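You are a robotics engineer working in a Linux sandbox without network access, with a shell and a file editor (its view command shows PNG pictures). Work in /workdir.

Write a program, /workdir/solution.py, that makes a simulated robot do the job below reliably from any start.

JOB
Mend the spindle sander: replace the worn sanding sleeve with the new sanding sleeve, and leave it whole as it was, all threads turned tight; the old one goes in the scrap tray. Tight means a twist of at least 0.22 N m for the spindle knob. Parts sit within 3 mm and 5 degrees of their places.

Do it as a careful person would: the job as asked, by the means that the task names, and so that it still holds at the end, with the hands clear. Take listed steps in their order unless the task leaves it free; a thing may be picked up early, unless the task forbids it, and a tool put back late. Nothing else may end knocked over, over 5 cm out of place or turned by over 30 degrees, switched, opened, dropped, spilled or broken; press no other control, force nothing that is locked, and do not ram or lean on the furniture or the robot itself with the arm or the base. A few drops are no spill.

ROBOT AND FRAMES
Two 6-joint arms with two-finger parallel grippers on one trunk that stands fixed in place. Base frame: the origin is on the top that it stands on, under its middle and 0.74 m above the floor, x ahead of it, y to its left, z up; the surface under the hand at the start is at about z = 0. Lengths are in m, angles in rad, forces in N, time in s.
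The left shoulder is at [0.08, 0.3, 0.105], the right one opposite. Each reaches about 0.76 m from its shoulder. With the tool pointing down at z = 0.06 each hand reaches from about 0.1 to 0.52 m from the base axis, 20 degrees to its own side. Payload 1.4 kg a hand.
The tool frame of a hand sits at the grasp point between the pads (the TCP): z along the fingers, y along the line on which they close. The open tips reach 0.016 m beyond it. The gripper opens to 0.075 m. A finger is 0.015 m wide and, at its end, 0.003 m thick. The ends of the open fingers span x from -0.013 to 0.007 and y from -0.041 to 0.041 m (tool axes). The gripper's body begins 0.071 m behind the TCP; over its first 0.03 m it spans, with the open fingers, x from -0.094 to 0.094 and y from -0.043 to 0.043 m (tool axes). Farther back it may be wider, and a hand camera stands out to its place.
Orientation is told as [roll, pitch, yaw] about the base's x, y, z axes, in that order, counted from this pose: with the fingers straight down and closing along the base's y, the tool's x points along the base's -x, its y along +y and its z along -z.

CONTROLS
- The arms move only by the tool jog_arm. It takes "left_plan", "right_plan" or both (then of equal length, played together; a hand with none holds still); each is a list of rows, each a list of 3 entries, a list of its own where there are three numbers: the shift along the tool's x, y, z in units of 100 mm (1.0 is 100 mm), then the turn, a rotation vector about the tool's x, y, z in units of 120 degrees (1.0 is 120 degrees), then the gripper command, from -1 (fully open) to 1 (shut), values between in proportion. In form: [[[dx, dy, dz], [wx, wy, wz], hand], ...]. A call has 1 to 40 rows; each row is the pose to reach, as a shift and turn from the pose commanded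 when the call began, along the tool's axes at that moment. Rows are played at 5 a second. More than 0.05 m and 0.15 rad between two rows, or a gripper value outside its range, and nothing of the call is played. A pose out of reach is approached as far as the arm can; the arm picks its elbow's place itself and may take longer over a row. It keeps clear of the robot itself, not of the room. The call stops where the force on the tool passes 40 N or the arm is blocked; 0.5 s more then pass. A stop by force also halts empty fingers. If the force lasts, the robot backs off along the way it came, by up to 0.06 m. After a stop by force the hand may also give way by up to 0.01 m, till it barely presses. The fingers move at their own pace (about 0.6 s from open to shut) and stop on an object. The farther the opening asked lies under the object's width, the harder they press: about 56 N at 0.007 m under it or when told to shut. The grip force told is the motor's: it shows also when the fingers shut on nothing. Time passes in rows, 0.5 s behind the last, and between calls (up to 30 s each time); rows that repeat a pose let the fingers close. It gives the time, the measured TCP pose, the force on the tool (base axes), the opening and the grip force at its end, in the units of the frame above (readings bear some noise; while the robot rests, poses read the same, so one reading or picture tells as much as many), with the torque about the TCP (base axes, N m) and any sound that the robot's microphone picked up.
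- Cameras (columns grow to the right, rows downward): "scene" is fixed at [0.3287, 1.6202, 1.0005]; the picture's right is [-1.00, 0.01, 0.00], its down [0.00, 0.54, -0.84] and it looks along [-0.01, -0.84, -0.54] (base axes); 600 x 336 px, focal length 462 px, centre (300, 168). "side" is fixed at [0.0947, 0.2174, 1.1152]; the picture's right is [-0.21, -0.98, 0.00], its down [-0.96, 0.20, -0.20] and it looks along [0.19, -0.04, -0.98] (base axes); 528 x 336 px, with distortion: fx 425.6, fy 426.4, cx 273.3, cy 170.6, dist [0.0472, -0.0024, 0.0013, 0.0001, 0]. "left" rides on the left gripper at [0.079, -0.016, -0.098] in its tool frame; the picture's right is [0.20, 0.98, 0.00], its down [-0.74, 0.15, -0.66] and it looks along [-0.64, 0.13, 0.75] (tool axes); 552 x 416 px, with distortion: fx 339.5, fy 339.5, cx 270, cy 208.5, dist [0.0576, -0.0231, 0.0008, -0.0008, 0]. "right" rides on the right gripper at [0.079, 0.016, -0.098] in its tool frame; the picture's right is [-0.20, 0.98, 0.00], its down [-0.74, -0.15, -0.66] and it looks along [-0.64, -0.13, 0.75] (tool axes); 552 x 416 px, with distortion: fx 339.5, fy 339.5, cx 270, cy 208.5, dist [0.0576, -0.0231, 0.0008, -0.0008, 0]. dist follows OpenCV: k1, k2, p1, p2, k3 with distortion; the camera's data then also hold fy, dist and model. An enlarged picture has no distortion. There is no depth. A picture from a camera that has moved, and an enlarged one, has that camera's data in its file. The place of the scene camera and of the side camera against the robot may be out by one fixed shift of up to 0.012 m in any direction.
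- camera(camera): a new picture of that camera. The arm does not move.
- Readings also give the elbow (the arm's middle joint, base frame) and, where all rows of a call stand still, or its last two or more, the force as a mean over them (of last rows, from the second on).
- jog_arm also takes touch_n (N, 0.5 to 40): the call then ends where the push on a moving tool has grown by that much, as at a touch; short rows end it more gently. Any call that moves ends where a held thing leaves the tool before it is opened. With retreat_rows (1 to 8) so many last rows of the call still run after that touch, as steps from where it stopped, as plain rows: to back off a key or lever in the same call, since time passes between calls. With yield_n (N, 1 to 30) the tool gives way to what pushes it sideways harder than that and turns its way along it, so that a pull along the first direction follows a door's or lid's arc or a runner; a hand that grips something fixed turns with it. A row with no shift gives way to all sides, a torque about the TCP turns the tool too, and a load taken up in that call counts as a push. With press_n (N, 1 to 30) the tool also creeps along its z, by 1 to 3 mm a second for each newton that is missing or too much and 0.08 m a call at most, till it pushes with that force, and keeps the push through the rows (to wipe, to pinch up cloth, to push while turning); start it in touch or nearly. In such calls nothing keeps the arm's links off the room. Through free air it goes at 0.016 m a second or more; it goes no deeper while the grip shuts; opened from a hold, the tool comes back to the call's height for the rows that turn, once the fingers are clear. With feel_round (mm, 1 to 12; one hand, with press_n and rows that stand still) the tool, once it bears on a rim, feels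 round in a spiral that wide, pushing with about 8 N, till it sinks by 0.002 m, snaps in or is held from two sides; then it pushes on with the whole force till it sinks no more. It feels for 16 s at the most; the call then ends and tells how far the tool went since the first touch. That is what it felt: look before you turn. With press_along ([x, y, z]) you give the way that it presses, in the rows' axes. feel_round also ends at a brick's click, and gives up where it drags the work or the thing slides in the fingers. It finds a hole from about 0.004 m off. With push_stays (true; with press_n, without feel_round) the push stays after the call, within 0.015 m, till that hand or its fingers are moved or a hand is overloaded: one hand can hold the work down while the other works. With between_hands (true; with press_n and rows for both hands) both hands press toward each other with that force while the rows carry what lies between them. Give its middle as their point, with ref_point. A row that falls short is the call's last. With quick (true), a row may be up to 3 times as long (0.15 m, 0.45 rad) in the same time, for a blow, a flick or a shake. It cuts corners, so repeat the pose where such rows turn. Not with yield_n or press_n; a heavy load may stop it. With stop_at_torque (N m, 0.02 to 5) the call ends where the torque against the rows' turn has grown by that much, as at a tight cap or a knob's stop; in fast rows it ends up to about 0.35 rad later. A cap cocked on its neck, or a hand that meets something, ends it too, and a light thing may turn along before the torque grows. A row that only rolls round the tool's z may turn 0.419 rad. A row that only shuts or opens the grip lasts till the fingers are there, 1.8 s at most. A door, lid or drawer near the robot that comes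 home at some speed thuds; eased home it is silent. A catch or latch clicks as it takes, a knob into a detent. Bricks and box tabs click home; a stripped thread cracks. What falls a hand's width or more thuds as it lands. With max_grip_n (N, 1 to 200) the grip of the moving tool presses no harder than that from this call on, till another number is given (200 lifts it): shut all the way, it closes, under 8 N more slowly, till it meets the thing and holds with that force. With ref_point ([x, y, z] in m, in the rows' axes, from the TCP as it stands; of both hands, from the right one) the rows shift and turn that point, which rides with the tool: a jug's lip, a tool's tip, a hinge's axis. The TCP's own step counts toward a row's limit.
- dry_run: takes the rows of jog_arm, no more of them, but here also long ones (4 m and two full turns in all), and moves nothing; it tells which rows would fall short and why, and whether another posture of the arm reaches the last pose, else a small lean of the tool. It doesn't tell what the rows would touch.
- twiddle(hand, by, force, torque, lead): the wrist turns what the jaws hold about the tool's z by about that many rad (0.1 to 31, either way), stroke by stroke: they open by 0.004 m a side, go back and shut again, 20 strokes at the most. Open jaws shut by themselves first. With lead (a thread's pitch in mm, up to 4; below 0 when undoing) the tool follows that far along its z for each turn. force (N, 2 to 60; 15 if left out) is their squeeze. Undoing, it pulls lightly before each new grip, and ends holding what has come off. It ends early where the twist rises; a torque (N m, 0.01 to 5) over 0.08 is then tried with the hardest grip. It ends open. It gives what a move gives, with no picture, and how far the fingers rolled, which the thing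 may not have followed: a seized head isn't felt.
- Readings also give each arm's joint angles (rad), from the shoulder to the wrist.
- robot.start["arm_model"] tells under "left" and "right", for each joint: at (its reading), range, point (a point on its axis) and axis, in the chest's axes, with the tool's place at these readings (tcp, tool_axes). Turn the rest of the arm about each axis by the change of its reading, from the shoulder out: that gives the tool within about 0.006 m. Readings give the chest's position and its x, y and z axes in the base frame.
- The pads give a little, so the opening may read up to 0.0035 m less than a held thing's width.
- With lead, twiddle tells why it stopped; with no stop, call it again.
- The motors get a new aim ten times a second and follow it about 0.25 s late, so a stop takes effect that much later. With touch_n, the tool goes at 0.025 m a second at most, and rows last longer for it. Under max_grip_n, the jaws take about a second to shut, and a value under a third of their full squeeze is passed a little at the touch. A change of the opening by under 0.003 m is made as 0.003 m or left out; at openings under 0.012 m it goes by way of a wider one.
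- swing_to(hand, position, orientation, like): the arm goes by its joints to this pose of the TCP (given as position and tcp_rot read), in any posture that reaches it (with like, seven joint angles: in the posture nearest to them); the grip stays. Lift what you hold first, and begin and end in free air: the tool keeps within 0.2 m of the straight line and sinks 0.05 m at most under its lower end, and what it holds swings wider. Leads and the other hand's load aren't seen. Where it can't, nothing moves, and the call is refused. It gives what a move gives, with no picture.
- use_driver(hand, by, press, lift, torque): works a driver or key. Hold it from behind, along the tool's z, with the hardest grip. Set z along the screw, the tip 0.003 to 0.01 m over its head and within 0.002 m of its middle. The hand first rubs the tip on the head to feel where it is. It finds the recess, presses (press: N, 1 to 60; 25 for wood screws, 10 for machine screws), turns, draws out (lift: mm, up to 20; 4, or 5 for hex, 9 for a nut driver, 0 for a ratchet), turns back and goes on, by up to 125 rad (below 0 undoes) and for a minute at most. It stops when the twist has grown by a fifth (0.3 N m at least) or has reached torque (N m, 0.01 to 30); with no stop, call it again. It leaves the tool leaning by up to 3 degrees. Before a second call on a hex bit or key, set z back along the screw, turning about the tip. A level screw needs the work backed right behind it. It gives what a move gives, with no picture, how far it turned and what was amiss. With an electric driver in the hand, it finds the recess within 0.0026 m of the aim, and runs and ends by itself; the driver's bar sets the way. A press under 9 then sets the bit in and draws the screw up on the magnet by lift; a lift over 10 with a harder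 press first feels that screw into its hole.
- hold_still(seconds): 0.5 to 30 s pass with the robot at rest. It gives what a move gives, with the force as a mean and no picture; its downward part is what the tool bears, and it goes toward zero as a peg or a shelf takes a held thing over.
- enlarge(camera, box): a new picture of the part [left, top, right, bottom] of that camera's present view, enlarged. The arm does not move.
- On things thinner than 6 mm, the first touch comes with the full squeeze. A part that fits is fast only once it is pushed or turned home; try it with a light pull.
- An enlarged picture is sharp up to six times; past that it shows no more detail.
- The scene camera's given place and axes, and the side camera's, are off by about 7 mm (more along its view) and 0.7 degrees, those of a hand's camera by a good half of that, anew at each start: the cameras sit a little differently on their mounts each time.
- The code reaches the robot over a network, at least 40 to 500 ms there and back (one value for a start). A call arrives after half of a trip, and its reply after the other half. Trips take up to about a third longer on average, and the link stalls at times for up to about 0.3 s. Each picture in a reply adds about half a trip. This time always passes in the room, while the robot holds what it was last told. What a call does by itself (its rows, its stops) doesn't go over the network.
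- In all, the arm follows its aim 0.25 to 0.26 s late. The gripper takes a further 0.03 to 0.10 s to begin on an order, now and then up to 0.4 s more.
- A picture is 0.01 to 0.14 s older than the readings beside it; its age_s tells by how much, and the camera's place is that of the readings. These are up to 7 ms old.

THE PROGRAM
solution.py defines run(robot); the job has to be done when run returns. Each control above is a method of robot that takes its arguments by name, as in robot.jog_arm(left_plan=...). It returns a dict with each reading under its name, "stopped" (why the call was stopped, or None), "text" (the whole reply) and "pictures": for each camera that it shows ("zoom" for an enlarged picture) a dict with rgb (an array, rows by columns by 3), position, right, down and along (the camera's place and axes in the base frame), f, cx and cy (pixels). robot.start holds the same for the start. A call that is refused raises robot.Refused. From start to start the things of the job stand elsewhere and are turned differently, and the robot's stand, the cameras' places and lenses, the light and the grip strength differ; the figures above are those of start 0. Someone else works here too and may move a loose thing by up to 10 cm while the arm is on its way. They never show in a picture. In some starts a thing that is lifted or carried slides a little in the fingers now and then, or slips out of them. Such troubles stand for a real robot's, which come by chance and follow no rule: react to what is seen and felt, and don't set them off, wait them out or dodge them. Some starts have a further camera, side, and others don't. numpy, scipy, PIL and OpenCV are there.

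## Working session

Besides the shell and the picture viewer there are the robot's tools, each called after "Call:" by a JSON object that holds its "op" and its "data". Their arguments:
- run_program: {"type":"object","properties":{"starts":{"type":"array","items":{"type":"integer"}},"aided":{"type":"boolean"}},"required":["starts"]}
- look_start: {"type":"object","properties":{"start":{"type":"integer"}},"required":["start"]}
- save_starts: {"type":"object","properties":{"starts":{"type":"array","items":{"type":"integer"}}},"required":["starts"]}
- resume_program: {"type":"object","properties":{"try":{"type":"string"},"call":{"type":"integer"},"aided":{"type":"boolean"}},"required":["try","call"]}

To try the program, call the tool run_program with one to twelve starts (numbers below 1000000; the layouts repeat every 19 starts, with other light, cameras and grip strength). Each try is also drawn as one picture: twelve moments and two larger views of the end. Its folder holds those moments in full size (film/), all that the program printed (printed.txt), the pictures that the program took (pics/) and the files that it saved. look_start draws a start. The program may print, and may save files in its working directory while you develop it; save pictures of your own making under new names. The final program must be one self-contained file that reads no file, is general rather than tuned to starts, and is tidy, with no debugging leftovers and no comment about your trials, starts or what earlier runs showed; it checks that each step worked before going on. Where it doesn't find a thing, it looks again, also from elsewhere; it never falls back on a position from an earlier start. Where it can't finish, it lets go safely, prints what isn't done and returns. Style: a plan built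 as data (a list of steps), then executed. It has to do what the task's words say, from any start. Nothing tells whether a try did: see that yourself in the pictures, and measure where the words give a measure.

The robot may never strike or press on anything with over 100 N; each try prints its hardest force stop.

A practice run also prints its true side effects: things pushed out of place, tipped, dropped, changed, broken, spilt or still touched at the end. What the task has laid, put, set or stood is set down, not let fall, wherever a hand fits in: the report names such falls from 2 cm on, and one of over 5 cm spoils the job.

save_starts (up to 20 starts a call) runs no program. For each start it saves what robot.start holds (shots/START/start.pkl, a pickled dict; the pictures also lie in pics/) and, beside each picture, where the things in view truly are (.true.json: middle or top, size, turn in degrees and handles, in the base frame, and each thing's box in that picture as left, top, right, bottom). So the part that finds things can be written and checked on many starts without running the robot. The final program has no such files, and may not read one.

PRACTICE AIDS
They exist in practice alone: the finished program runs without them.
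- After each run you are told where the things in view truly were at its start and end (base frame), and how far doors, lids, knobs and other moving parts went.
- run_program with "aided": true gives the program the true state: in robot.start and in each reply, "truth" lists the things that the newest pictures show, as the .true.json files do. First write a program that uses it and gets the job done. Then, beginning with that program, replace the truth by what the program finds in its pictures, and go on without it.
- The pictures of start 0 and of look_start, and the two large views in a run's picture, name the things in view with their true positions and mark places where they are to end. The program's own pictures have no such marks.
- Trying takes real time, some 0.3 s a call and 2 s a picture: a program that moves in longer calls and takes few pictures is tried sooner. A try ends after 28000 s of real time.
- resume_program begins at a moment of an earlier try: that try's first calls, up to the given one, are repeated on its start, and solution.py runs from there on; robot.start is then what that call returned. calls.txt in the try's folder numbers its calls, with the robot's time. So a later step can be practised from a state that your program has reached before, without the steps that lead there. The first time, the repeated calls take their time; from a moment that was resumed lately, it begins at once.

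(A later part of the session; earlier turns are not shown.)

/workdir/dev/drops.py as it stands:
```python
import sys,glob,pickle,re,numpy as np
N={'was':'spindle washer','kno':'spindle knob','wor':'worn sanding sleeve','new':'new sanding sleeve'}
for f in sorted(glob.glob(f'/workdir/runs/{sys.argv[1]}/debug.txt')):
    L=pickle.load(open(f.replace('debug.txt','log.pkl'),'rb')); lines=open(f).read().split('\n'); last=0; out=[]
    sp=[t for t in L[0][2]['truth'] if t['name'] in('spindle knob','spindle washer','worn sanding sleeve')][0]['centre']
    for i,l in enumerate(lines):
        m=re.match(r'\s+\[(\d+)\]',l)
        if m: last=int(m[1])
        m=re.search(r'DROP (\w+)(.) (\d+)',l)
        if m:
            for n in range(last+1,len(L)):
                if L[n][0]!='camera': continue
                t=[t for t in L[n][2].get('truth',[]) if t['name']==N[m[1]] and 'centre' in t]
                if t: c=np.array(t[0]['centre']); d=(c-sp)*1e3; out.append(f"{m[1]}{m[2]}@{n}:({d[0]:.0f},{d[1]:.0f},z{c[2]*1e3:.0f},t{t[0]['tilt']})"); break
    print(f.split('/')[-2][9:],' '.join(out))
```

Call:
{"op": "run_program", "data": {"starts": [100,101,102,103,104,105,106,107,108,109,110,111], "aided": true}}

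```text
start 100: the program ran to its end; ended at 827 s after 275 calls; force stops 0; side effects: none; picture: runs/035_start100/film.png
truly, at the start (base frame, m): new sanding sleeve middle [0.083, -0.132, 0.025], turned -116.0 degrees; spindle washer middle [0.27, -0.035, 0.061], turned -90.0 degrees; spindle knob middle [0.27, -0.035, 0.077], turned -90.0 degrees; worn sanding sleeve middle [0.27, -0.035, 0.033], turned -90.0 degrees; scrap tray top [0.454, 0.224, 0.004], turned -92.0 degrees; wide sanding sleeve middle [0.36, -0.375, 0.025], turned -90.0 degrees; scrap tray middle [0.454, 0.224, 0.02], turned -92.0 degrees; maple shelf bracket middle [0.698, 0.383, 0.01], turned -82.0 degrees; cherry shelf bracket middle [0.694, -0.465, 0.01], turned -104.0 degrees; spindle sander leaflet middle [0.644, -0.033, 0.133], turned -89.0 degrees
truly, at the end (base frame, m): new sanding sleeve middle [0.083, -0.132, 0.025], turned -116.0 degrees; spindle washer middle [0.27, -0.035, 0.061], turned -89.0 degrees; spindle knob middle [0.277, -0.091, 0.03], turned -71.0 degrees; worn sanding sleeve middle [0.271, -0.034, 0.033], turned -89.0 degrees; scrap tray top [0.454, 0.224, 0.004], turned -92.0 degrees; wide sanding sleeve middle [0.36, -0.375, 0.025], turned -90.0 degrees; scrap tray middle [0.454, 0.224, 0.02], turned -92.0 degrees
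drops ['kno<', 'kno>', 'kno>', 'was<', 'kno>']
lay the knob aside: no arm can bring the knob to its place
lay the knob aside: no arm can bring the knob to its place
lay the knob aside: no arm can bring the knob to its place
lay the knob aside: no arm can bring the knob to its place
lay the knob aside: no arm can bring the knob to its place
lay the knob aside: no arm can bring the knob to its place
Not done: lay the knob aside; lay the washer aside; put the worn sleeve in the scrap tray; put the new sleeve on the drum; put the washer back; put the knob back; tighten the knob; take the hands away
calls 276 pictures 63 cpu 408

start 101: the program ran to its end; ended at 1075 s after 483 calls; force stops 0; side effects: none; picture: runs/035_start101/film.png
truly, at the start (base frame, m): new sanding sleeve middle [0.283, -0.355, 0.025], turned -75.0 degrees; spindle washer middle [0.27, -0.135, 0.061], turned -90.0 degrees; spindle knob middle [0.27, -0.135, 0.077], turned -90.0 degrees; worn sanding sleeve middle [0.27, -0.135, 0.033], turned -90.0 degrees; scrap tray top [0.214, 0.207, 0.004], turned -77.0 degrees; wide sanding sleeve middle [0.36, -0.475, 0.025], turned -90.0 degrees; scrap tray middle [0.214, 0.207, 0.02], turned -77.0 degrees; spindle sander leaflet middle [0.687, -0.256, 0.133], turned -89.0 degrees; maple shelf bracket middle [0.698, 0.283, 0.01], turned -82.0 degrees; cherry shelf bracket middle [0.694, -0.565, 0.01], turned -104.0 degrees
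truly, at the end (base frame, m): new sanding sleeve middle [0.27, -0.135, 0.033], turned -27.0 degrees; spindle washer middle [0.271, -0.135, 0.061], turned -103.0 degrees; spindle knob middle [0.428, -0.236, 0.016], turned -78.0 degrees; worn sanding sleeve middle [0.214, 0.208, 0.029], turned -168.0 degrees; scrap tray middle [0.214, 0.207, 0.02], turned -77.0 degrees; wide sanding sleeve middle [0.36, -0.475, 0.025], turned -90.0 degrees; spindle sander leaflet middle [0.687, -0.256, 0.133], turned -89.0 degrees; cherry shelf bracket middle [0.694, -0.565, 0.01], turned -104.0 degrees
drops ['kno<', 'kno>', 'kno>', 'was<', 'kno>']
put the knob back: the knob is not where it should be
put the knob back: the knob is not where it should be
put the knob back: the knob is not where it should be
put the knob back: the knob is not where it should be
put the knob back: the knob is not where it should be
put the knob back: the knob is not where it should be
put the knob back: the knob is not where it should be
Not done: put the knob back; tighten the knob; take the hands away
calls 484 pictures 80 cpu 322

start 102: the program ran to its end; ended at 2634 s after 637 calls; force stops 0; side effects: none; picture: runs/035_start102/film.png
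truly, at the start (base frame, m): new sanding sleeve middle [0.25, -0.136, 0.025], turned -152.0 degrees; spindle washer middle [0.27, 0.165, 0.061], turned -90.0 degrees; spindle knob middle [0.27, 0.165, 0.077], turned -90.0 degrees; worn sanding sleeve middle [0.27, 0.165, 0.033], turned -90.0 degrees; scrap tray top [0.39, 0.397, 0.004], turned -115.0 degrees; scrap tray middle [0.39, 0.397, 0.02], turned -115.0 degrees; wide sanding sleeve middle [0.36, -0.175, 0.025], turned -90.0 degrees; spindle sander leaflet middle [0.664, 0.174, 0.133], turned -97.0 degrees; cherry shelf bracket middle [0.694, -0.265, 0.01], turned -104.0 degrees; maple shelf bracket middle [0.698, 0.583, 0.01], turned -82.0 degrees
truly, at the end (base frame, m): new sanding sleeve middle [0.25, -0.136, 0.025], turned -152.0 degrees; spindle washer middle [0.27, 0.165, 0.061], turned -90.0 degrees; spindle knob middle [0.264, 0.18, 0.077], turned -88.0 degrees; worn sanding sleeve middle [0.27, 0.165, 0.033], turned -90.0 degrees; scrap tray top [0.39, 0.397, 0.004], turned -115.0 degrees; scrap tray middle [0.39, 0.397, 0.02], turned -115.0 degrees; wide sanding sleeve middle [0.36, -0.175, 0.025], turned -90.0 degrees; hardware board middle [0.335, -0.75, 0.014], turned -90.0 degrees; drawer pull middle [0.425, -0.75, 0.031], turned -90.0 degrees
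drops ['kno<', 'kno>', 'kno>', 'was<', 'was<']
lay the knob aside: the knob is nowhere to be seen
lay the knob aside: the knob is nowhere to be seen
lay the knob aside: the knob is nowhere to be seen
lay the knob aside: the knob is nowhere to be seen
lay the knob aside: the knob is nowhere to be seen
lay the knob aside: the knob is nowhere to be seen
lay the knob aside: the knob is nowhere to be seen
Not done: lay the knob aside; lay the washer aside; put the worn sleeve in the scrap tray; put the new sleeve on the drum; put the washer back; put the knob back; tighten the knob; take the hands away
calls 638 pictures 196 cpu 2029

start 103: the program ran to its end; ended at 1282 s after 618 calls; force stops 0; side effects: none; picture: runs/035_start103/film.png
truly, at the start (base frame, m): new sanding sleeve middle [0.231, -0.229, 0.025], turned 23.0 degrees; spindle washer middle [0.27, -0.035, 0.061], turned -90.0 degrees; spindle knob middle [0.27, -0.035, 0.077], turned -90.0 degrees; worn sanding sleeve middle [0.27, -0.035, 0.033], turned -90.0 degrees; scrap tray top [0.368, 0.218, 0.004], turned -84.0 degrees; wide sanding sleeve middle [0.36, -0.375, 0.025], turned -90.0 degrees; scrap tray middle [0.368, 0.218, 0.02], turned -84.0 degrees; maple shelf bracket middle [0.698, 0.383, 0.01], turned -82.0 degrees; cherry shelf bracket middle [0.694, -0.465, 0.01], turned -104.0 degrees; spindle sander leaflet middle [0.675, 0.019, 0.133], turned -86.0 degrees
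truly, at the end (base frame, m): new sanding sleeve middle [0.27, -0.036, 0.033], turned 56.0 degrees; spindle washer middle [0.27, -0.034, 0.06], turned -68.0 degrees; spindle knob middle [0.27, -0.035, 0.076], turned 178.0 degrees; worn sanding sleeve middle [0.355, 0.217, 0.029], turned -41.0 degrees; scrap tray top [0.368, 0.218, 0.004], turned -84.0 degrees; wide sanding sleeve middle [0.36, -0.375, 0.025], turned -90.0 degrees; scrap tray middle [0.368, 0.218, 0.02], turned -84.0 degrees
drops ['kno<', 'kno>', 'kno>', 'was<', 'was<']
The knob bears 0.70 N m.
calls 619 pictures 95 cpu 243

start 104: the program ran to its end; ended at 1253 s after 583 calls; force stops 0; side effects: none; picture: runs/035_start104/film.png
truly, at the start (base frame, m): new sanding sleeve middle [0.251, -0.268, 0.025], turned 44.0 degrees; spindle washer middle [0.27, -0.035, 0.061], turned -90.0 degrees; spindle knob middle [0.27, -0.035, 0.077], turned -90.0 degrees; worn sanding sleeve middle [0.27, -0.035, 0.033], turned -90.0 degrees; scrap tray top [0.3, 0.275, 0.004], turned -124.0 degrees; wide sanding sleeve middle [0.36, -0.375, 0.025], turned -90.0 degrees; scrap tray middle [0.3, 0.275, 0.02], turned -124.0 degrees; maple shelf bracket middle [0.698, 0.383, 0.01], turned -82.0 degrees; cherry shelf bracket middle [0.694, -0.465, 0.01], turned -104.0 degrees; spindle sander leaflet middle [0.663, 0.059, 0.133], turned -99.0 degrees
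truly, at the end (base frame, m): new sanding sleeve middle [0.27, -0.035, 0.033], turned 98.0 degrees; spindle washer middle [0.271, -0.035, 0.06], turned 119.0 degrees; spindle knob middle [0.27, -0.035, 0.076], turned 0.0 degrees; worn sanding sleeve middle [0.296, 0.275, 0.029], turned -35.0 degrees; scrap tray top [0.3, 0.275, 0.004], turned -124.0 degrees; wide sanding sleeve middle [0.36, -0.375, 0.025], turned -90.0 degrees; scrap tray middle [0.3, 0.275, 0.02], turned -124.0 degrees
drops ['kno<', 'kno>', 'kno>', 'was<', 'was<']
The knob bears 0.66 N m.
calls 584 pictures 86 cpu 246

start 105: the program ran to its end; ended at 2902 s after 1605 calls; force stops 0; side effects: none; picture: runs/035_start105/film.png
truly, at the start (base frame, m): new sanding sleeve middle [0.385, -0.227, 0.025], turned -79.0 degrees; spindle washer middle [0.27, -0.035, 0.061], turned -90.0 degrees; spindle knob middle [0.27, -0.035, 0.077], turned -90.0 degrees; worn sanding sleeve middle [0.27, -0.035, 0.033], turned -90.0 degrees; scrap tray top [0.457, 0.194, 0.004], turned -52.0 degrees; wide sanding sleeve middle [0.36, -0.375, 0.025], turned -90.0 degrees; scrap tray middle [0.457, 0.194, 0.02], turned -52.0 degrees; maple shelf bracket middle [0.698, 0.383, 0.01], turned -82.0 degrees; cherry shelf bracket middle [0.694, -0.465, 0.01], turned -104.0 degrees; spindle sander leaflet middle [0.691, -0.019, 0.133], turned -93.0 degrees
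truly, at the end (base frame, m): new sanding sleeve middle [0.269, -0.036, 0.033], turned -94.0 degrees; spindle washer middle [0.269, -0.035, 0.061], turned 156.0 degrees; spindle knob middle [0.302, -0.131, 0.03], turned -166.0 degrees; worn sanding sleeve middle [0.454, 0.193, 0.029], turned 78.0 degrees; scrap tray top [0.457, 0.194, 0.004], turned -52.0 degrees; wide sanding sleeve middle [0.36, -0.375, 0.025], turned -90.0 degrees; scrap tray middle [0.457, 0.194, 0.02], turned -52.0 degrees; spindle sander leaflet middle [0.691, -0.019, 0.133], turned -93.0 degrees
drops ['kno<', 'kno>', 'kno>', 'was<', 'was<']
put the new sleeve on the drum: the new sleeve is not where it should be
put the knob back: no arm can bring the knob to its place
put the knob back: no arm can bring the knob to its place
put the knob back: no arm can bring the knob to its place
put the knob back: no arm can bring the knob to its place
put the knob back: the knob is not where it should be
put the knob back: the knob is not where it should be
put the knob back: the knob is not where it should be
Not done: put the knob back; tighten the knob; take the hands away
calls 1606 pictures 186 cpu 921

start 106: the program ran to its end; ended at 2844 s after 825 calls; force stops 0; side effects: none; picture: runs/035_start106/film.png
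truly, at the start (base frame, m): new sanding sleeve middle [0.178, -0.059, 0.025], turned 95.0 degrees; spindle washer middle [0.27, 0.165, 0.061], turned -90.0 degrees; spindle knob middle [0.27, 0.165, 0.077], turned -90.0 degrees; worn sanding sleeve middle [0.27, 0.165, 0.033], turned -90.0 degrees; scrap tray top [0.421, 0.449, 0.004], turned -82.0 degrees; wide sanding sleeve middle [0.36, -0.175, 0.025], turned -90.0 degrees; scrap tray middle [0.421, 0.449, 0.02], turned -82.0 degrees; spindle sander leaflet middle [0.638, 0.266, 0.133], turned -91.0 degrees; cherry shelf bracket middle [0.694, -0.265, 0.01], turned -104.0 degrees; maple shelf bracket middle [0.698, 0.583, 0.01], turned -82.0 degrees
truly, at the end (base frame, m): new sanding sleeve middle [0.27, 0.165, 0.033], turned 133.0 degrees; spindle washer middle [0.271, 0.165, 0.061], turned 66.0 degrees; worn sanding sleeve middle [0.418, 0.449, 0.029], turned -36.0 degrees; scrap tray top [0.421, 0.449, 0.004], turned -82.0 degrees; scrap tray middle [0.421, 0.449, 0.02], turned -82.0 degrees; wide sanding sleeve middle [0.36, -0.175, 0.025], turned -90.0 degrees; pull backplate middle [0.309, -0.75, 0.026], turned -90.0 degrees; hardware board middle [0.335, -0.75, 0.014], turned -90.0 degrees; spindle sander leaflet middle [0.638, 0.266, 0.133], turned -91.0 degrees
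drops ['kno<', 'kno>', 'kno>', 'was<', 'was<']
put the washer back: the fingers missed the washer
put the knob back: the knob is nowhere to be seen
put the knob back: the knob is nowhere to be seen
put the knob back: the knob is nowhere to be seen
put the knob back: the knob is nowhere to be seen
put the knob back: the knob is nowhere to be seen
put the knob back: the knob is nowhere to be seen
Not done: put the knob back; tighten the knob; take the hands away
calls 826 pictures 200 cpu 1928

start 107: the program ran to its end; ended at 1145 s after 571 calls; force stops 0; side effects: none; picture: runs/035_start107/film.png
truly, at the start (base frame, m): new sanding sleeve middle [0.43, -0.135, 0.025], turned -46.0 degrees; spindle washer middle [0.286, -0.187, 0.061], turned -45.0 degrees; spindle knob middle [0.286, -0.187, 0.077], turned -45.0 degrees; worn sanding sleeve middle [0.286, -0.187, 0.033], turned -45.0 degrees; scrap tray top [0.245, 0.064, 0.004], turned -77.0 degrees; maple shelf bracket middle [0.294, 0.41, 0.01], turned -37.0 degrees; wide sanding sleeve middle [0.59, -0.364, 0.025], turned -45.0 degrees; scrap tray middle [0.245, 0.064, 0.02], turned -77.0 degrees; spindle sander leaflet middle [0.548, 0.155, 0.133], turned -50.0 degrees
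truly, at the end (base frame, m): new sanding sleeve middle [0.287, -0.187, 0.033], turned -38.0 degrees; spindle washer middle [0.287, -0.188, 0.06], turned -24.0 degrees; spindle knob middle [0.286, -0.187, 0.076], turned 146.0 degrees; worn sanding sleeve middle [0.246, 0.061, 0.029], turned -59.0 degrees; scrap tray top [0.245, 0.064, 0.004], turned -77.0 degrees; maple shelf bracket middle [0.294, 0.41, 0.01], turned -37.0 degrees; scrap tray middle [0.245, 0.064, 0.02], turned -77.0 degrees; spindle sander leaflet middle [0.548, 0.155, 0.133], turned -50.0 degrees; wide sanding sleeve middle [0.59, -0.364, 0.025], turned -45.0 degrees
drops ['kno<', 'kno>', 'kno>', 'was<', 'was<']
put the new sleeve on the drum: the new sleeve is not where it should be
The knob bears 0.81 N m.
calls 572 pictures 86 cpu 241

start 108: the program ran to its end; ended at 1256 s after 598 calls; force stops 0; side effects: none; picture: runs/035_start108/film.png
truly, at the start (base frame, m): new sanding sleeve middle [0.437, -0.152, 0.025], turned -47.0 degrees; spindle washer middle [0.27, -0.035, 0.061], turned -90.0 degrees; spindle knob middle [0.27, -0.035, 0.077], turned -90.0 degrees; worn sanding sleeve middle [0.27, -0.035, 0.033], turned -90.0 degrees; scrap tray top [0.262, 0.253, 0.004], turned -120.0 degrees; wide sanding sleeve middle [0.36, -0.375, 0.025], turned -90.0 degrees; scrap tray middle [0.262, 0.253, 0.02], turned -120.0 degrees; maple shelf bracket middle [0.698, 0.383, 0.01], turned -82.0 degrees; cherry shelf bracket middle [0.694, -0.465, 0.01], turned -104.0 degrees; spindle sander leaflet middle [0.677, 0.072, 0.133], turned -89.0 degrees
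truly, at the end (base frame, m): new sanding sleeve middle [0.27, -0.035, 0.033], turned 15.0 degrees; spindle washer middle [0.27, -0.035, 0.06], turned -120.0 degrees; spindle knob middle [0.27, -0.035, 0.076], turned -11.0 degrees; worn sanding sleeve middle [0.258, 0.255, 0.029], turned -55.0 degrees; scrap tray top [0.262, 0.253, 0.004], turned -120.0 degrees; wide sanding sleeve middle [0.36, -0.375, 0.025], turned -90.0 degrees; scrap tray middle [0.262, 0.253, 0.02], turned -120.0 degrees
drops ['kno<', 'kno>', 'kno>', 'was<', 'kno>']
The knob bears 0.81 N m.
calls 599 pictures 86 cpu 199

start 109: the program ran to its end; ended at 2944 s after 568 calls; force stops 0; side effects: none; picture: runs/035_start109/film.png
truly, at the start (base frame, m): new sanding sleeve middle [0.461, -0.058, 0.025], turned 95.0 degrees; spindle washer middle [0.27, -0.035, 0.061], turned -90.0 degrees; spindle knob middle [0.27, -0.035, 0.077], turned -90.0 degrees; worn sanding sleeve middle [0.27, -0.035, 0.033], turned -90.0 degrees; scrap tray top [0.398, 0.252, 0.004], turned -52.0 degrees; scrap tray middle [0.398, 0.252, 0.02], turned -52.0 degrees; wide sanding sleeve middle [0.36, -0.375, 0.025], turned -90.0 degrees; maple shelf bracket middle [0.698, 0.383, 0.01], turned -82.0 degrees; cherry shelf bracket middle [0.694, -0.465, 0.01], turned -104.0 degrees; spindle sander leaflet middle [0.661, -0.002, 0.133], turned -78.0 degrees
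truly, at the end (base frame, m): sanding drum middle [0.27, -0.035, 0.033], turned -90.0 degrees; new sanding sleeve middle [0.461, -0.058, 0.025], turned 95.0 degrees; spindle washer middle [0.285, -0.056, 0.037], turned -134.0 degrees; spindle knob middle [0.247, -0.118, 0.028], turned -144.0 degrees; worn sanding sleeve middle [0.269, -0.034, 0.033], turned -90.0 degrees; scrap tray top [0.398, 0.252, 0.004], turned -52.0 degrees; scrap tray middle [0.398, 0.252, 0.02], turned -52.0 degrees; spindle sander leaflet middle [0.661, -0.002, 0.133], turned -78.0 degrees; wide sanding sleeve middle [0.36, -0.375, 0.025], turned -90.0 degrees
drops ['kno<', 'kno>', 'kno>', 'was<', 'was<']
lay the washer aside: the washer is not where it should be
lay the washer aside: the washer is nowhere to be seen
lay the washer aside: the washer is not where it should be
lay the washer aside: the washer is not where it should be
lay the washer aside: the washer is not where it should be
lay the washer aside: the washer is not where it should be
Not done: lay the washer aside; put the worn sleeve in the scrap tray; put the new sleeve on the drum; put the washer back; put the knob back; tighten the knob; take the hands away
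calls 569 pictures 148 cpu 2447

start 110: the program ran to its end; ended at 1495 s after 710 calls; force stops 0; side effects: none; picture: runs/035_start110/film.png
truly, at the start (base frame, m): new sanding sleeve middle [0.19, -0.228, 0.025], turned 14.0 degrees; spindle washer middle [0.27, -0.035, 0.061], turned -90.0 degrees; spindle knob middle [0.27, -0.035, 0.077], turned -90.0 degrees; worn sanding sleeve middle [0.27, -0.035, 0.033], turned -90.0 degrees; scrap tray top [0.441, 0.251, 0.004], turned -114.0 degrees; scrap tray middle [0.441, 0.251, 0.02], turned -114.0 degrees; wide sanding sleeve middle [0.36, -0.375, 0.025], turned -90.0 degrees; spindle sander leaflet middle [0.596, -0.134, 0.133], turned -72.0 degrees; maple shelf bracket middle [0.698, 0.383, 0.01], turned -82.0 degrees; cherry shelf bracket middle [0.694, -0.465, 0.01], turned -104.0 degrees
truly, at the end (base frame, m): new sanding sleeve middle [0.269, -0.035, 0.033], turned 48.0 degrees; spindle washer middle [0.27, -0.034, 0.06], turned -109.0 degrees; spindle knob middle [0.27, -0.035, 0.076], turned 86.0 degrees; worn sanding sleeve middle [0.439, 0.251, 0.029], turned -43.0 degrees; scrap tray top [0.441, 0.251, 0.004], turned -114.0 degrees; wide sanding sleeve middle [0.36, -0.375, 0.025], turned -90.0 degrees; scrap tray middle [0.441, 0.251, 0.02], turned -114.0 degrees; spindle sander leaflet middle [0.596, -0.134, 0.133], turned -72.0 degrees
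drops ['kno<', 'kno>', 'kno>', 'was<', 'kno>']
The knob bears 0.69 N m.
calls 711 pictures 94 cpu 285

start 111: the program ran to its end; ended at 1390 s after 609 calls; force stops 0; side effects: none; picture: runs/035_start111/film.png
truly, at the start (base frame, m): new sanding sleeve middle [0.429, -0.136, 0.025], turned -107.0 degrees; spindle washer middle [0.27, -0.035, 0.061], turned -90.0 degrees; spindle knob middle [0.27, -0.035, 0.077], turned -90.0 degrees; worn sanding sleeve middle [0.27, -0.035, 0.033], turned -90.0 degrees; scrap tray top [0.294, 0.287, 0.004], turned -56.0 degrees; wide sanding sleeve middle [0.36, -0.375, 0.025], turned -90.0 degrees; scrap tray middle [0.294, 0.287, 0.02], turned -56.0 degrees; maple shelf bracket middle [0.698, 0.383, 0.01], turned -82.0 degrees; cherry shelf bracket middle [0.694, -0.465, 0.01], turned -104.0 degrees; spindle sander leaflet middle [0.646, 0.012, 0.133], turned -85.0 degrees
truly, at the end (base frame, m): new sanding sleeve middle [0.27, -0.035, 0.033], turned -40.0 degrees; spindle washer middle [0.27, -0.034, 0.061], turned -120.0 degrees; spindle knob middle [0.078, 0.005, 0.016], turned 173.0 degrees; worn sanding sleeve middle [0.293, 0.288, 0.029], turned -31.0 degrees; scrap tray top [0.294, 0.287, 0.004], turned -56.0 degrees; scrap tray middle [0.294, 0.287, 0.02], turned -56.0 degrees; wide sanding sleeve middle [0.36, -0.375, 0.025], turned -90.0 degrees
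drops ['kno<', 'kno>', 'kno>', 'was<', 'kno>']
put the washer back: the fingers missed the washer
put the knob back: no arm can bring the knob to its place
put the knob back: no arm can bring the knob to its place
put the knob back: no arm can bring the knob to its place
put the knob back: no arm can bring the knob to its place
put the knob back: no arm can bring the knob to its place
put the knob back: no arm can bring the knob to its place
put the knob back: no arm can bring the knob to its place
put the knob back: no arm can bring the knob to its place
Not done: put the knob back; tighten the knob; take the hands away
calls 610 pictures 90 cpu 558
```

```bash
cd /workdir; cat dev/w.txt dev/k.txt; python3 dev/drops.py '035_*'; show(){ echo "=== $1"; grep -v sight runs/035_start$1/debug.txt | sed -n "/$2/,\$p" | grep -v -E "spindle knob share 0.00|settled" | cut -c1-165 | head -$3; }; show 100 "DROP kno<" 48
```

```text
79 [0.36 0.45 0.57 0.82]
79 [0.36 0.48 0.53 0.65]
100 kno<@160:(31,-35,z30,t90) kno>@236:(7,-56,z30,t90)
101 kno<@169:(170,-99,z15,t64) was<@194:(0,1,z61,t0) kno>@374:(158,-101,z16,t90)
102 kno<@160:(-6,15,z77,t0)
103 kno<@188:(-11,-59,z28,t0) kno>@214:(-10,-60,z28,t0) kno>@241:(-10,-60,z28,t0) was<@302:(0,0,z61,t0)
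104 kno<@157:(-7,-46,z28,t0) kno>@184:(-20,-49,z28,t0) kno>@210:(-22,-51,z28,t0) was<@269:(24,-57,z16,t0)
105 kno<@157:(-15,-67,z28,t0) kno>@183:(-47,-69,z30,t90) was<@209:(51,-117,z16,t180) kno>@376:(-145,132,z14,t180)
106 kno<@159:(-13,86,z30,t90) was<@186:(-8,-64,z16,t180) kno>@396:(-14,87,z30,t90) kno>@431:(-152,122,z14,t180)
107 kno<@165:(0,0,z84,t0) was<@224:(75,71,z2,t180) kno>@380:(-91,45,z28,t0) kno>@407:(-75,32,z28,t0)
108 kno<@159:(-9,-50,z28,t0) kno>@186:(-9,-47,z28,t0) kno>@213:(-12,-47,z28,t0) kno>@239:(-12,-47,z28,t0)
109 kno<@157:(-23,-83,z28,t0) was<@182:(0,0,z61,t0) was<@208:(15,-21,z37,t83)
110 kno<@157:(-21,-126,z28,t180) was<@183:(26,-53,z16,t180) kno>@386:(-24,-122,z28,t180) kno>@424:(-24,-123,z28,t180) kno>@460:(-25,-124,z28,t180)
111 kno<@157:(-29,-38,z30,t90) kno>@188:(-29,-39,z30,t90) kno>@215:(-29,-41,z30,t90) kno>@243:(-192,40,z16,t90) was<@279:(-10,-46,z16,t0)
=== 100
      DROP kno< 5
lay the knob aside: the knob slipped out of the fingers
   [160] search knob share 0.00 n 32 at [305.2 -68.   13.2] tilt 0.2 err [ 6.7 -1.2 -3.6] yaw -94.0 truetilt 90 z [0.002, 0.059]
   [163] search knob share 0.00 n 24 at [295.9 -63.2  16. ] tilt 0.1 err [-2.6  3.5 -0.7] yaw -94.0 truetilt 90 z [0.002, 0.059]
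   [166] search knob share 0.69 n 38 at [338.9 426.1   9.3] tilt 63.8 err [ 45.7 482.2 -14.9] yaw -94.0 truetilt 90 z [0.002, 0.059]
   [166] search knob share 0.79 n 35 at [136.5 510.1   0.2] tilt 0.0 err [-162.   576.8  -16.6] yaw -94.0 truetilt 90 z [0.002, 0.059]
   [169] search knob share 0.37 n 10 at [ 20.9 645.2  10.2] tilt 64.2 err [-289.4  710.1  -14.1] yaw -94.0 truetilt 90 z [0.002, 0.059]
   [172] search knob share 0.00 n 25 at [205.5 665.7   1.7] tilt 0.0 err [-93.  732.5 -15.1] yaw -94.0 truetilt 90 z [0.002, 0.059]
   [175] search knob share 0.54 n 6 at [251.4 595.2  15.2] tilt 83.4 err [-48.6 648.9 -13.3] yaw -94.0 truetilt 90 z [0.002, 0.059]
   [178] search knob share 0.00 n 11 at [220.6 629.4  -0.8] tilt 0.1 err [-77.9 696.2 -17.6] yaw -94.0 truetilt 90 z [0.002, 0.059]
   [181] search knob share 0.00 n 0 at [284.5 647.2   1. ] tilt 0.0 err [-14.  713.9 -15.8] yaw -94.0 truetilt 90 z [0.002, 0.059]
   [184] search knob share 0.49 n 21 at [271.5  -0.   29.2] tilt 90.0 err [-25.   53.6  -0.8] yaw -94.0 truetilt 90 z [0.002, 0.059]
   [187] search knob share 0.35 n 16 at [103.8 232.2   0.3] tilt 0.1 err [-194.7  298.9  -16.5] yaw -94.0 truetilt 90 z [0.002, 0.059]
   [190] search knob share 0.00 n 21 at [440.9 129.3  -1.4] tilt 0.1 err [142.5 196.1 -18.1] yaw -94.0 truetilt 90 z [0.002, 0.059]
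   [193] search knob share 0.00 n 10 at [394.6 233.4   1.1] tilt 0.0 err [ 96.1 300.1 -15.7] yaw -94.0 truetilt 90 z [0.002, 0.059]
   [196] search knob share 0.46 n 14 at [372.  578.3  25.1] tilt 0.0 err [ 73.5 645.  -18.2] yaw -94.0 truetilt 90 z [0.002, 0.059]
   [199] search knob share 0.00 n 5 at [138.  625.5  -0.9] tilt 0.0 err [-160.4  692.2  -17.6] yaw -94.0 truetilt 90 z [0.002, 0.059]
   [203] search knob share 0.83 n 65 at [284.8 -64.5  29.7] tilt 89.7 err [-0.6  0.1 -0.4] yaw -94.0 truetilt 90 z [0.002, 0.059]
   [206] search knob share 0.68 n 47 at [285.4 -64.5  30.2] tilt 88.0 err [-0.2 -1.   0.7] yaw -94.0 truetilt 90 z [0.002, 0.059]
   [207] plan knob: none
   [209] plan knob: none
   [213] plan knob right grip [-7.   0.  21.5] tilt 90 from [285.4 -64.5  30.2] roll -0.90 to [ 238.  -134.8   29.7] roll 1.66
   [217] search knob share 0.78 n 55 at [281.9 -62.8  28.4] tilt 89.5 err [-3.5  1.8 -1.7] yaw -94.0 truetilt 90 z [0.002, 0.059]
   [224] lower left -0.5 lag [ 1.3 -1.5  0.3] miss [-0.5  0.   0.5]
   [225] search knob share 0.62 n 48 at [280.7 -62.7  28.1] tilt 89.5 err [-4.7  2.  -2. ] yaw -94.0 truetilt 90 z [0.002, 0.059]
   [227] closed right on knob 0.0312
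      DROP kno> 4
lay the knob aside: the knob slipped out of the fingers
   [236] search knob share 0.80 n 68 at [259.2 -88.7  29.7] tilt 89.9 err [-0.6 -0.1 -0.3] yaw -71.0 truetilt 90 z [0.002, 0.059]
   [239] search knob share 0.85 n 68 at [258.6 -88.4  30.2] tilt 89.6 err [-1.1 -0.1  0.3] yaw -71.0 truetilt 90 z [0.002, 0.059]
   [239] plan knob: none
   [240] plan knob: none
   [240] plan knob: none
lay the knob aside: no arm can bring the knob to its place
   [243] search knob share 0.86 n 63 at [259.3 -88.   29.3] tilt 89.9 err [-0.4  0.4 -0.7] yaw -71.0 truetilt 90 z [0.002, 0.059]
   [246] search knob share 0.77 n 59 at [259.2 -87.7  31.6] tilt 88.4 err [-0.5  0.5  1.2] yaw -71.0 truetilt 90 z [0.002, 0.059]
   [246] plan knob: none
   [247] plan knob: none
   [247] plan knob: none
lay the knob aside: no arm can bring the knob to its place
   [250] search knob share 0.86 n 65 at [258.6 -89.2  30.6] tilt 89.5 err [-1.2 -0.5  0.5] yaw -71.0 truetilt 90 z [0.002, 0.059]
   [253] search knob share 0.78 n 60 at [259.3 -87.9  30.7] tilt 88.0 err [-0.3  0.2  0.2] yaw -71.0 truetilt 90 z [0.002, 0.059]
   [253] plan knob: none
   [254] plan knob: none
   [254] plan knob: none
lay the knob aside: no arm can bring the knob to its place
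   [257] search knob share 0.84 n 69 at [258.8 -88.6  29.9] tilt 89.7 err [-0.9 -0.1 -0. ] yaw -71.0 truetilt 90 z [0.002, 0.059]
   [260] search knob share 0.79 n 59 at [259.2 -87.7  31.6] tilt 87.9 err [-0.5  0.5  1.1] yaw -71.0 truetilt 90 z [0.002, 0.059]
```

```bash
cd /workdir; show(){ echo "=== $1"; grep -v sight runs/035_start$1/debug.txt | sed -n "/$2/,\$p" | grep -v -E "spindle knob share 0.00|settled" | cut -c1-165 | head -$3; }; show 101 "DROP kno>" 24; show 111 "Done: put the washer back" 50
```

```text
=== 101
      DROP kno> 1
put the knob back: the knob slipped out of the fingers
   [374] search knob share 0.89 n 68 at [ 447.9 -226.6   16.5] tilt 89.4 err [ 0.3 -3.   0.6] yaw -78.0 truetilt 90 z [-0.012, 0.045]
   [377] search knob share 0.85 n 60 at [ 446.6 -227.2   15.1] tilt 89.8 err [-1.  -3.3 -0.8] yaw -78.0 truetilt 90 z [-0.012, 0.045]
   [379] plan knob: none
   [381] plan knob right grip [ 5.   0.  26.4] tilt 46 from [ 446.6 -227.2   15.1] roll 0.03 to [ 244.  -235.5   14. ] roll 1.93
   [385] search knob share 0.83 n 51 at [ 402.5 -235.4   16. ] tilt 88.3 err [-19.2  -6.   -0.4] yaw -78.0 truetilt 90 z [-0.012, 0.045]
put the knob back: the knob is not where it should be
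   [390] search knob share 0.86 n 62 at [ 447.6 -226.2   14.5] tilt 89.8 err [-0.  -2.3 -1.5] yaw -78.0 truetilt 90 z [-0.012, 0.045]
   [393] search knob share 0.86 n 64 at [ 446.3 -227.8   15.3] tilt 90.0 err [-1.3 -4.  -0.7] yaw -78.0 truetilt 90 z [-0.012, 0.045]
   [395] plan knob: none
   [397] plan knob right grip [ 5.   0.  26.4] tilt 46 from [ 446.3 -227.8   15.3] roll 0.04 to [ 244.  -235.5   14. ] roll 1.93
   [401] search knob share 0.84 n 50 at [ 403.  -235.7   15.3] tilt 88.2 err [-18.8  -6.2  -1.1] yaw -78.0 truetilt 90 z [-0.012, 0.045]
put the knob back: the knob is not where it should be
   [406] search knob share 0.86 n 62 at [ 447.7 -226.2   14.5] tilt 89.9 err [ 0.1 -2.4 -1.5] yaw -78.0 truetilt 90 z [-0.012, 0.045]
   [409] search knob share 0.88 n 63 at [ 446.5 -227.6   14.7] tilt 89.6 err [-1.  -4.1 -1.2] yaw -78.0 truetilt 90 z [-0.012, 0.045]
   [411] plan knob: none
   [413] plan knob right grip [ 5.   0.  26.4] tilt 46 from [ 446.5 -227.6   14.7] roll 0.06 to [ 244.  -235.5   14. ] roll 1.93
   [417] search knob share 0.87 n 52 at [ 403.1 -236.5   14.8] tilt 88.1 err [-18.7  -6.8  -1.6] yaw -78.0 truetilt 90 z [-0.012, 0.045]
put the knob back: the knob is not where it should be
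   [422] search knob share 0.88 n 63 at [ 448.  -226.7   14.4] tilt 89.7 err [ 0.3 -2.8 -1.6] yaw -78.0 truetilt 90 z [-0.012, 0.045]
   [425] search knob share 0.83 n 62 at [ 447.2 -227.2   14.3] tilt 89.6 err [-0.4 -3.7 -1.6] yaw -78.0 truetilt 90 z [-0.012, 0.045]
   [427] plan knob: none
   [429] plan knob right grip [ 5.   0.  26.4] tilt 46 from [ 447.2 -227.2   14.3] roll 0.06 to [ 244.  -235.5   14. ] roll 1.93
=== 111
Done: put the washer back
   [466] plan knob: none
   [471] plan knob: none
   [475] plan knob: none
put the knob back: no arm can bring the knob to its place
   [480] search knob share 0.88 n 63 at [75.5  5.4 15.7] tilt 89.9 err [-1.1  1.5 -0.3] yaw 173.0 truetilt 90 z [-0.012, 0.045]
   [484] search knob share 0.72 n 52 at [76.4  5.7 17.7] tilt 86.7 err [-0.9  1.9  0.9] yaw 173.0 truetilt 90 z [-0.012, 0.045]
   [487] plan knob: none
   [491] plan knob: none
   [495] plan knob: none
put the knob back: no arm can bring the knob to its place
   [498] search knob share 0.72 n 58 at [76.1  6.8 17.7] tilt 88.1 err [-0.9  3.   1.3] yaw 173.0 truetilt 90 z [-0.012, 0.045]
   [501] search knob share 0.75 n 36 at [ 69.6 -34.2   8.4] tilt 64.0 err [ -3.4 -13.2  -1.8] yaw 173.0 truetilt 90 z [-0.012, 0.045]
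   [503] plan knob: none
   [507] plan knob: none
   [511] plan knob: none
put the knob back: no arm can bring the knob to its place
   [515] search knob share 0.87 n 64 at [75.2  4.8 16.1] tilt 89.7 err [-1.2  0.9  0.2] yaw 173.0 truetilt 90 z [-0.012, 0.045]
   [519] search knob share 0.69 n 59 at [71.9  6.5 16.8] tilt 88.2 err [-5.   2.7  0.4] yaw 173.0 truetilt 90 z [-0.012, 0.045]
   [523] plan knob: none
   [528] plan knob: none
   [533] plan knob: none
put the knob back: no arm can bring the knob to its place
   [536] search knob share 0.70 n 51 at [72.5  6.5 17.2] tilt 86.8 err [-5.   2.7  0.5] yaw 173.0 truetilt 90 z [-0.012, 0.045]
   [539] search knob share 0.76 n 42 at [ 70.3 -33.8   8. ] tilt 64.2 err [ -2.9 -12.8  -2.2] yaw 173.0 truetilt 90 z [-0.012, 0.045]
   [541] plan knob: none
   [545] plan knob: none
   [549] plan knob: none
put the knob back: no arm can bring the knob to its place
   [553] search knob share 0.83 n 59 at [75.   3.6 16.6] tilt 89.2 err [-1.1 -0.3  0.8] yaw 173.0 truetilt 90 z [-0.012, 0.045]
   [557] search knob share 0.70 n 56 at [72.9  5.8 15.5] tilt 88.7 err [-3.9  2.  -0.8] yaw 173.0 truetilt 90 z [-0.012, 0.045]
   [561] plan knob: none
   [566] plan knob: none
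   [571] plan knob: none
put the knob back: no arm can bring the knob to its place
   [574] search knob share 0.70 n 53 at [74.8  8.1 17.2] tilt 87.6 err [-2.2  4.3  0.6] yaw 173.0 truetilt 90 z [-0.012, 0.045]
   [577] search knob share 0.78 n 42 at [ 70.4 -32.3   9.3] tilt 64.9 err [ -2.7 -11.2  -1. ] yaw 173.0 truetilt 90 z [-0.012, 0.045]
   [579] plan knob: none
   [583] plan knob: none
   [587] plan knob: none
put the knob back: no arm can bring the knob to its place
   [591] search knob share 0.88 n 62 at [74.9  3.8 16.8] tilt 89.3 err [-1.2 -0.   0.9] yaw 173.0 truetilt 90 z [-0.012, 0.045]
   [595] search knob share 0.75 n 49 at [72.   5.5 15. ] tilt 87.9 err [-5.5  1.8 -1.5] yaw 173.0 truetilt 90 z [-0.012, 0.045]
   [599] plan knob: none
   [604] plan knob: none
   [609] plan knob: none
put the knob back: no arm can bring the knob to its place
Not done: put the knob back; tighten the knob; take the hands away
calls 610 pictures 90 cpu 558
```

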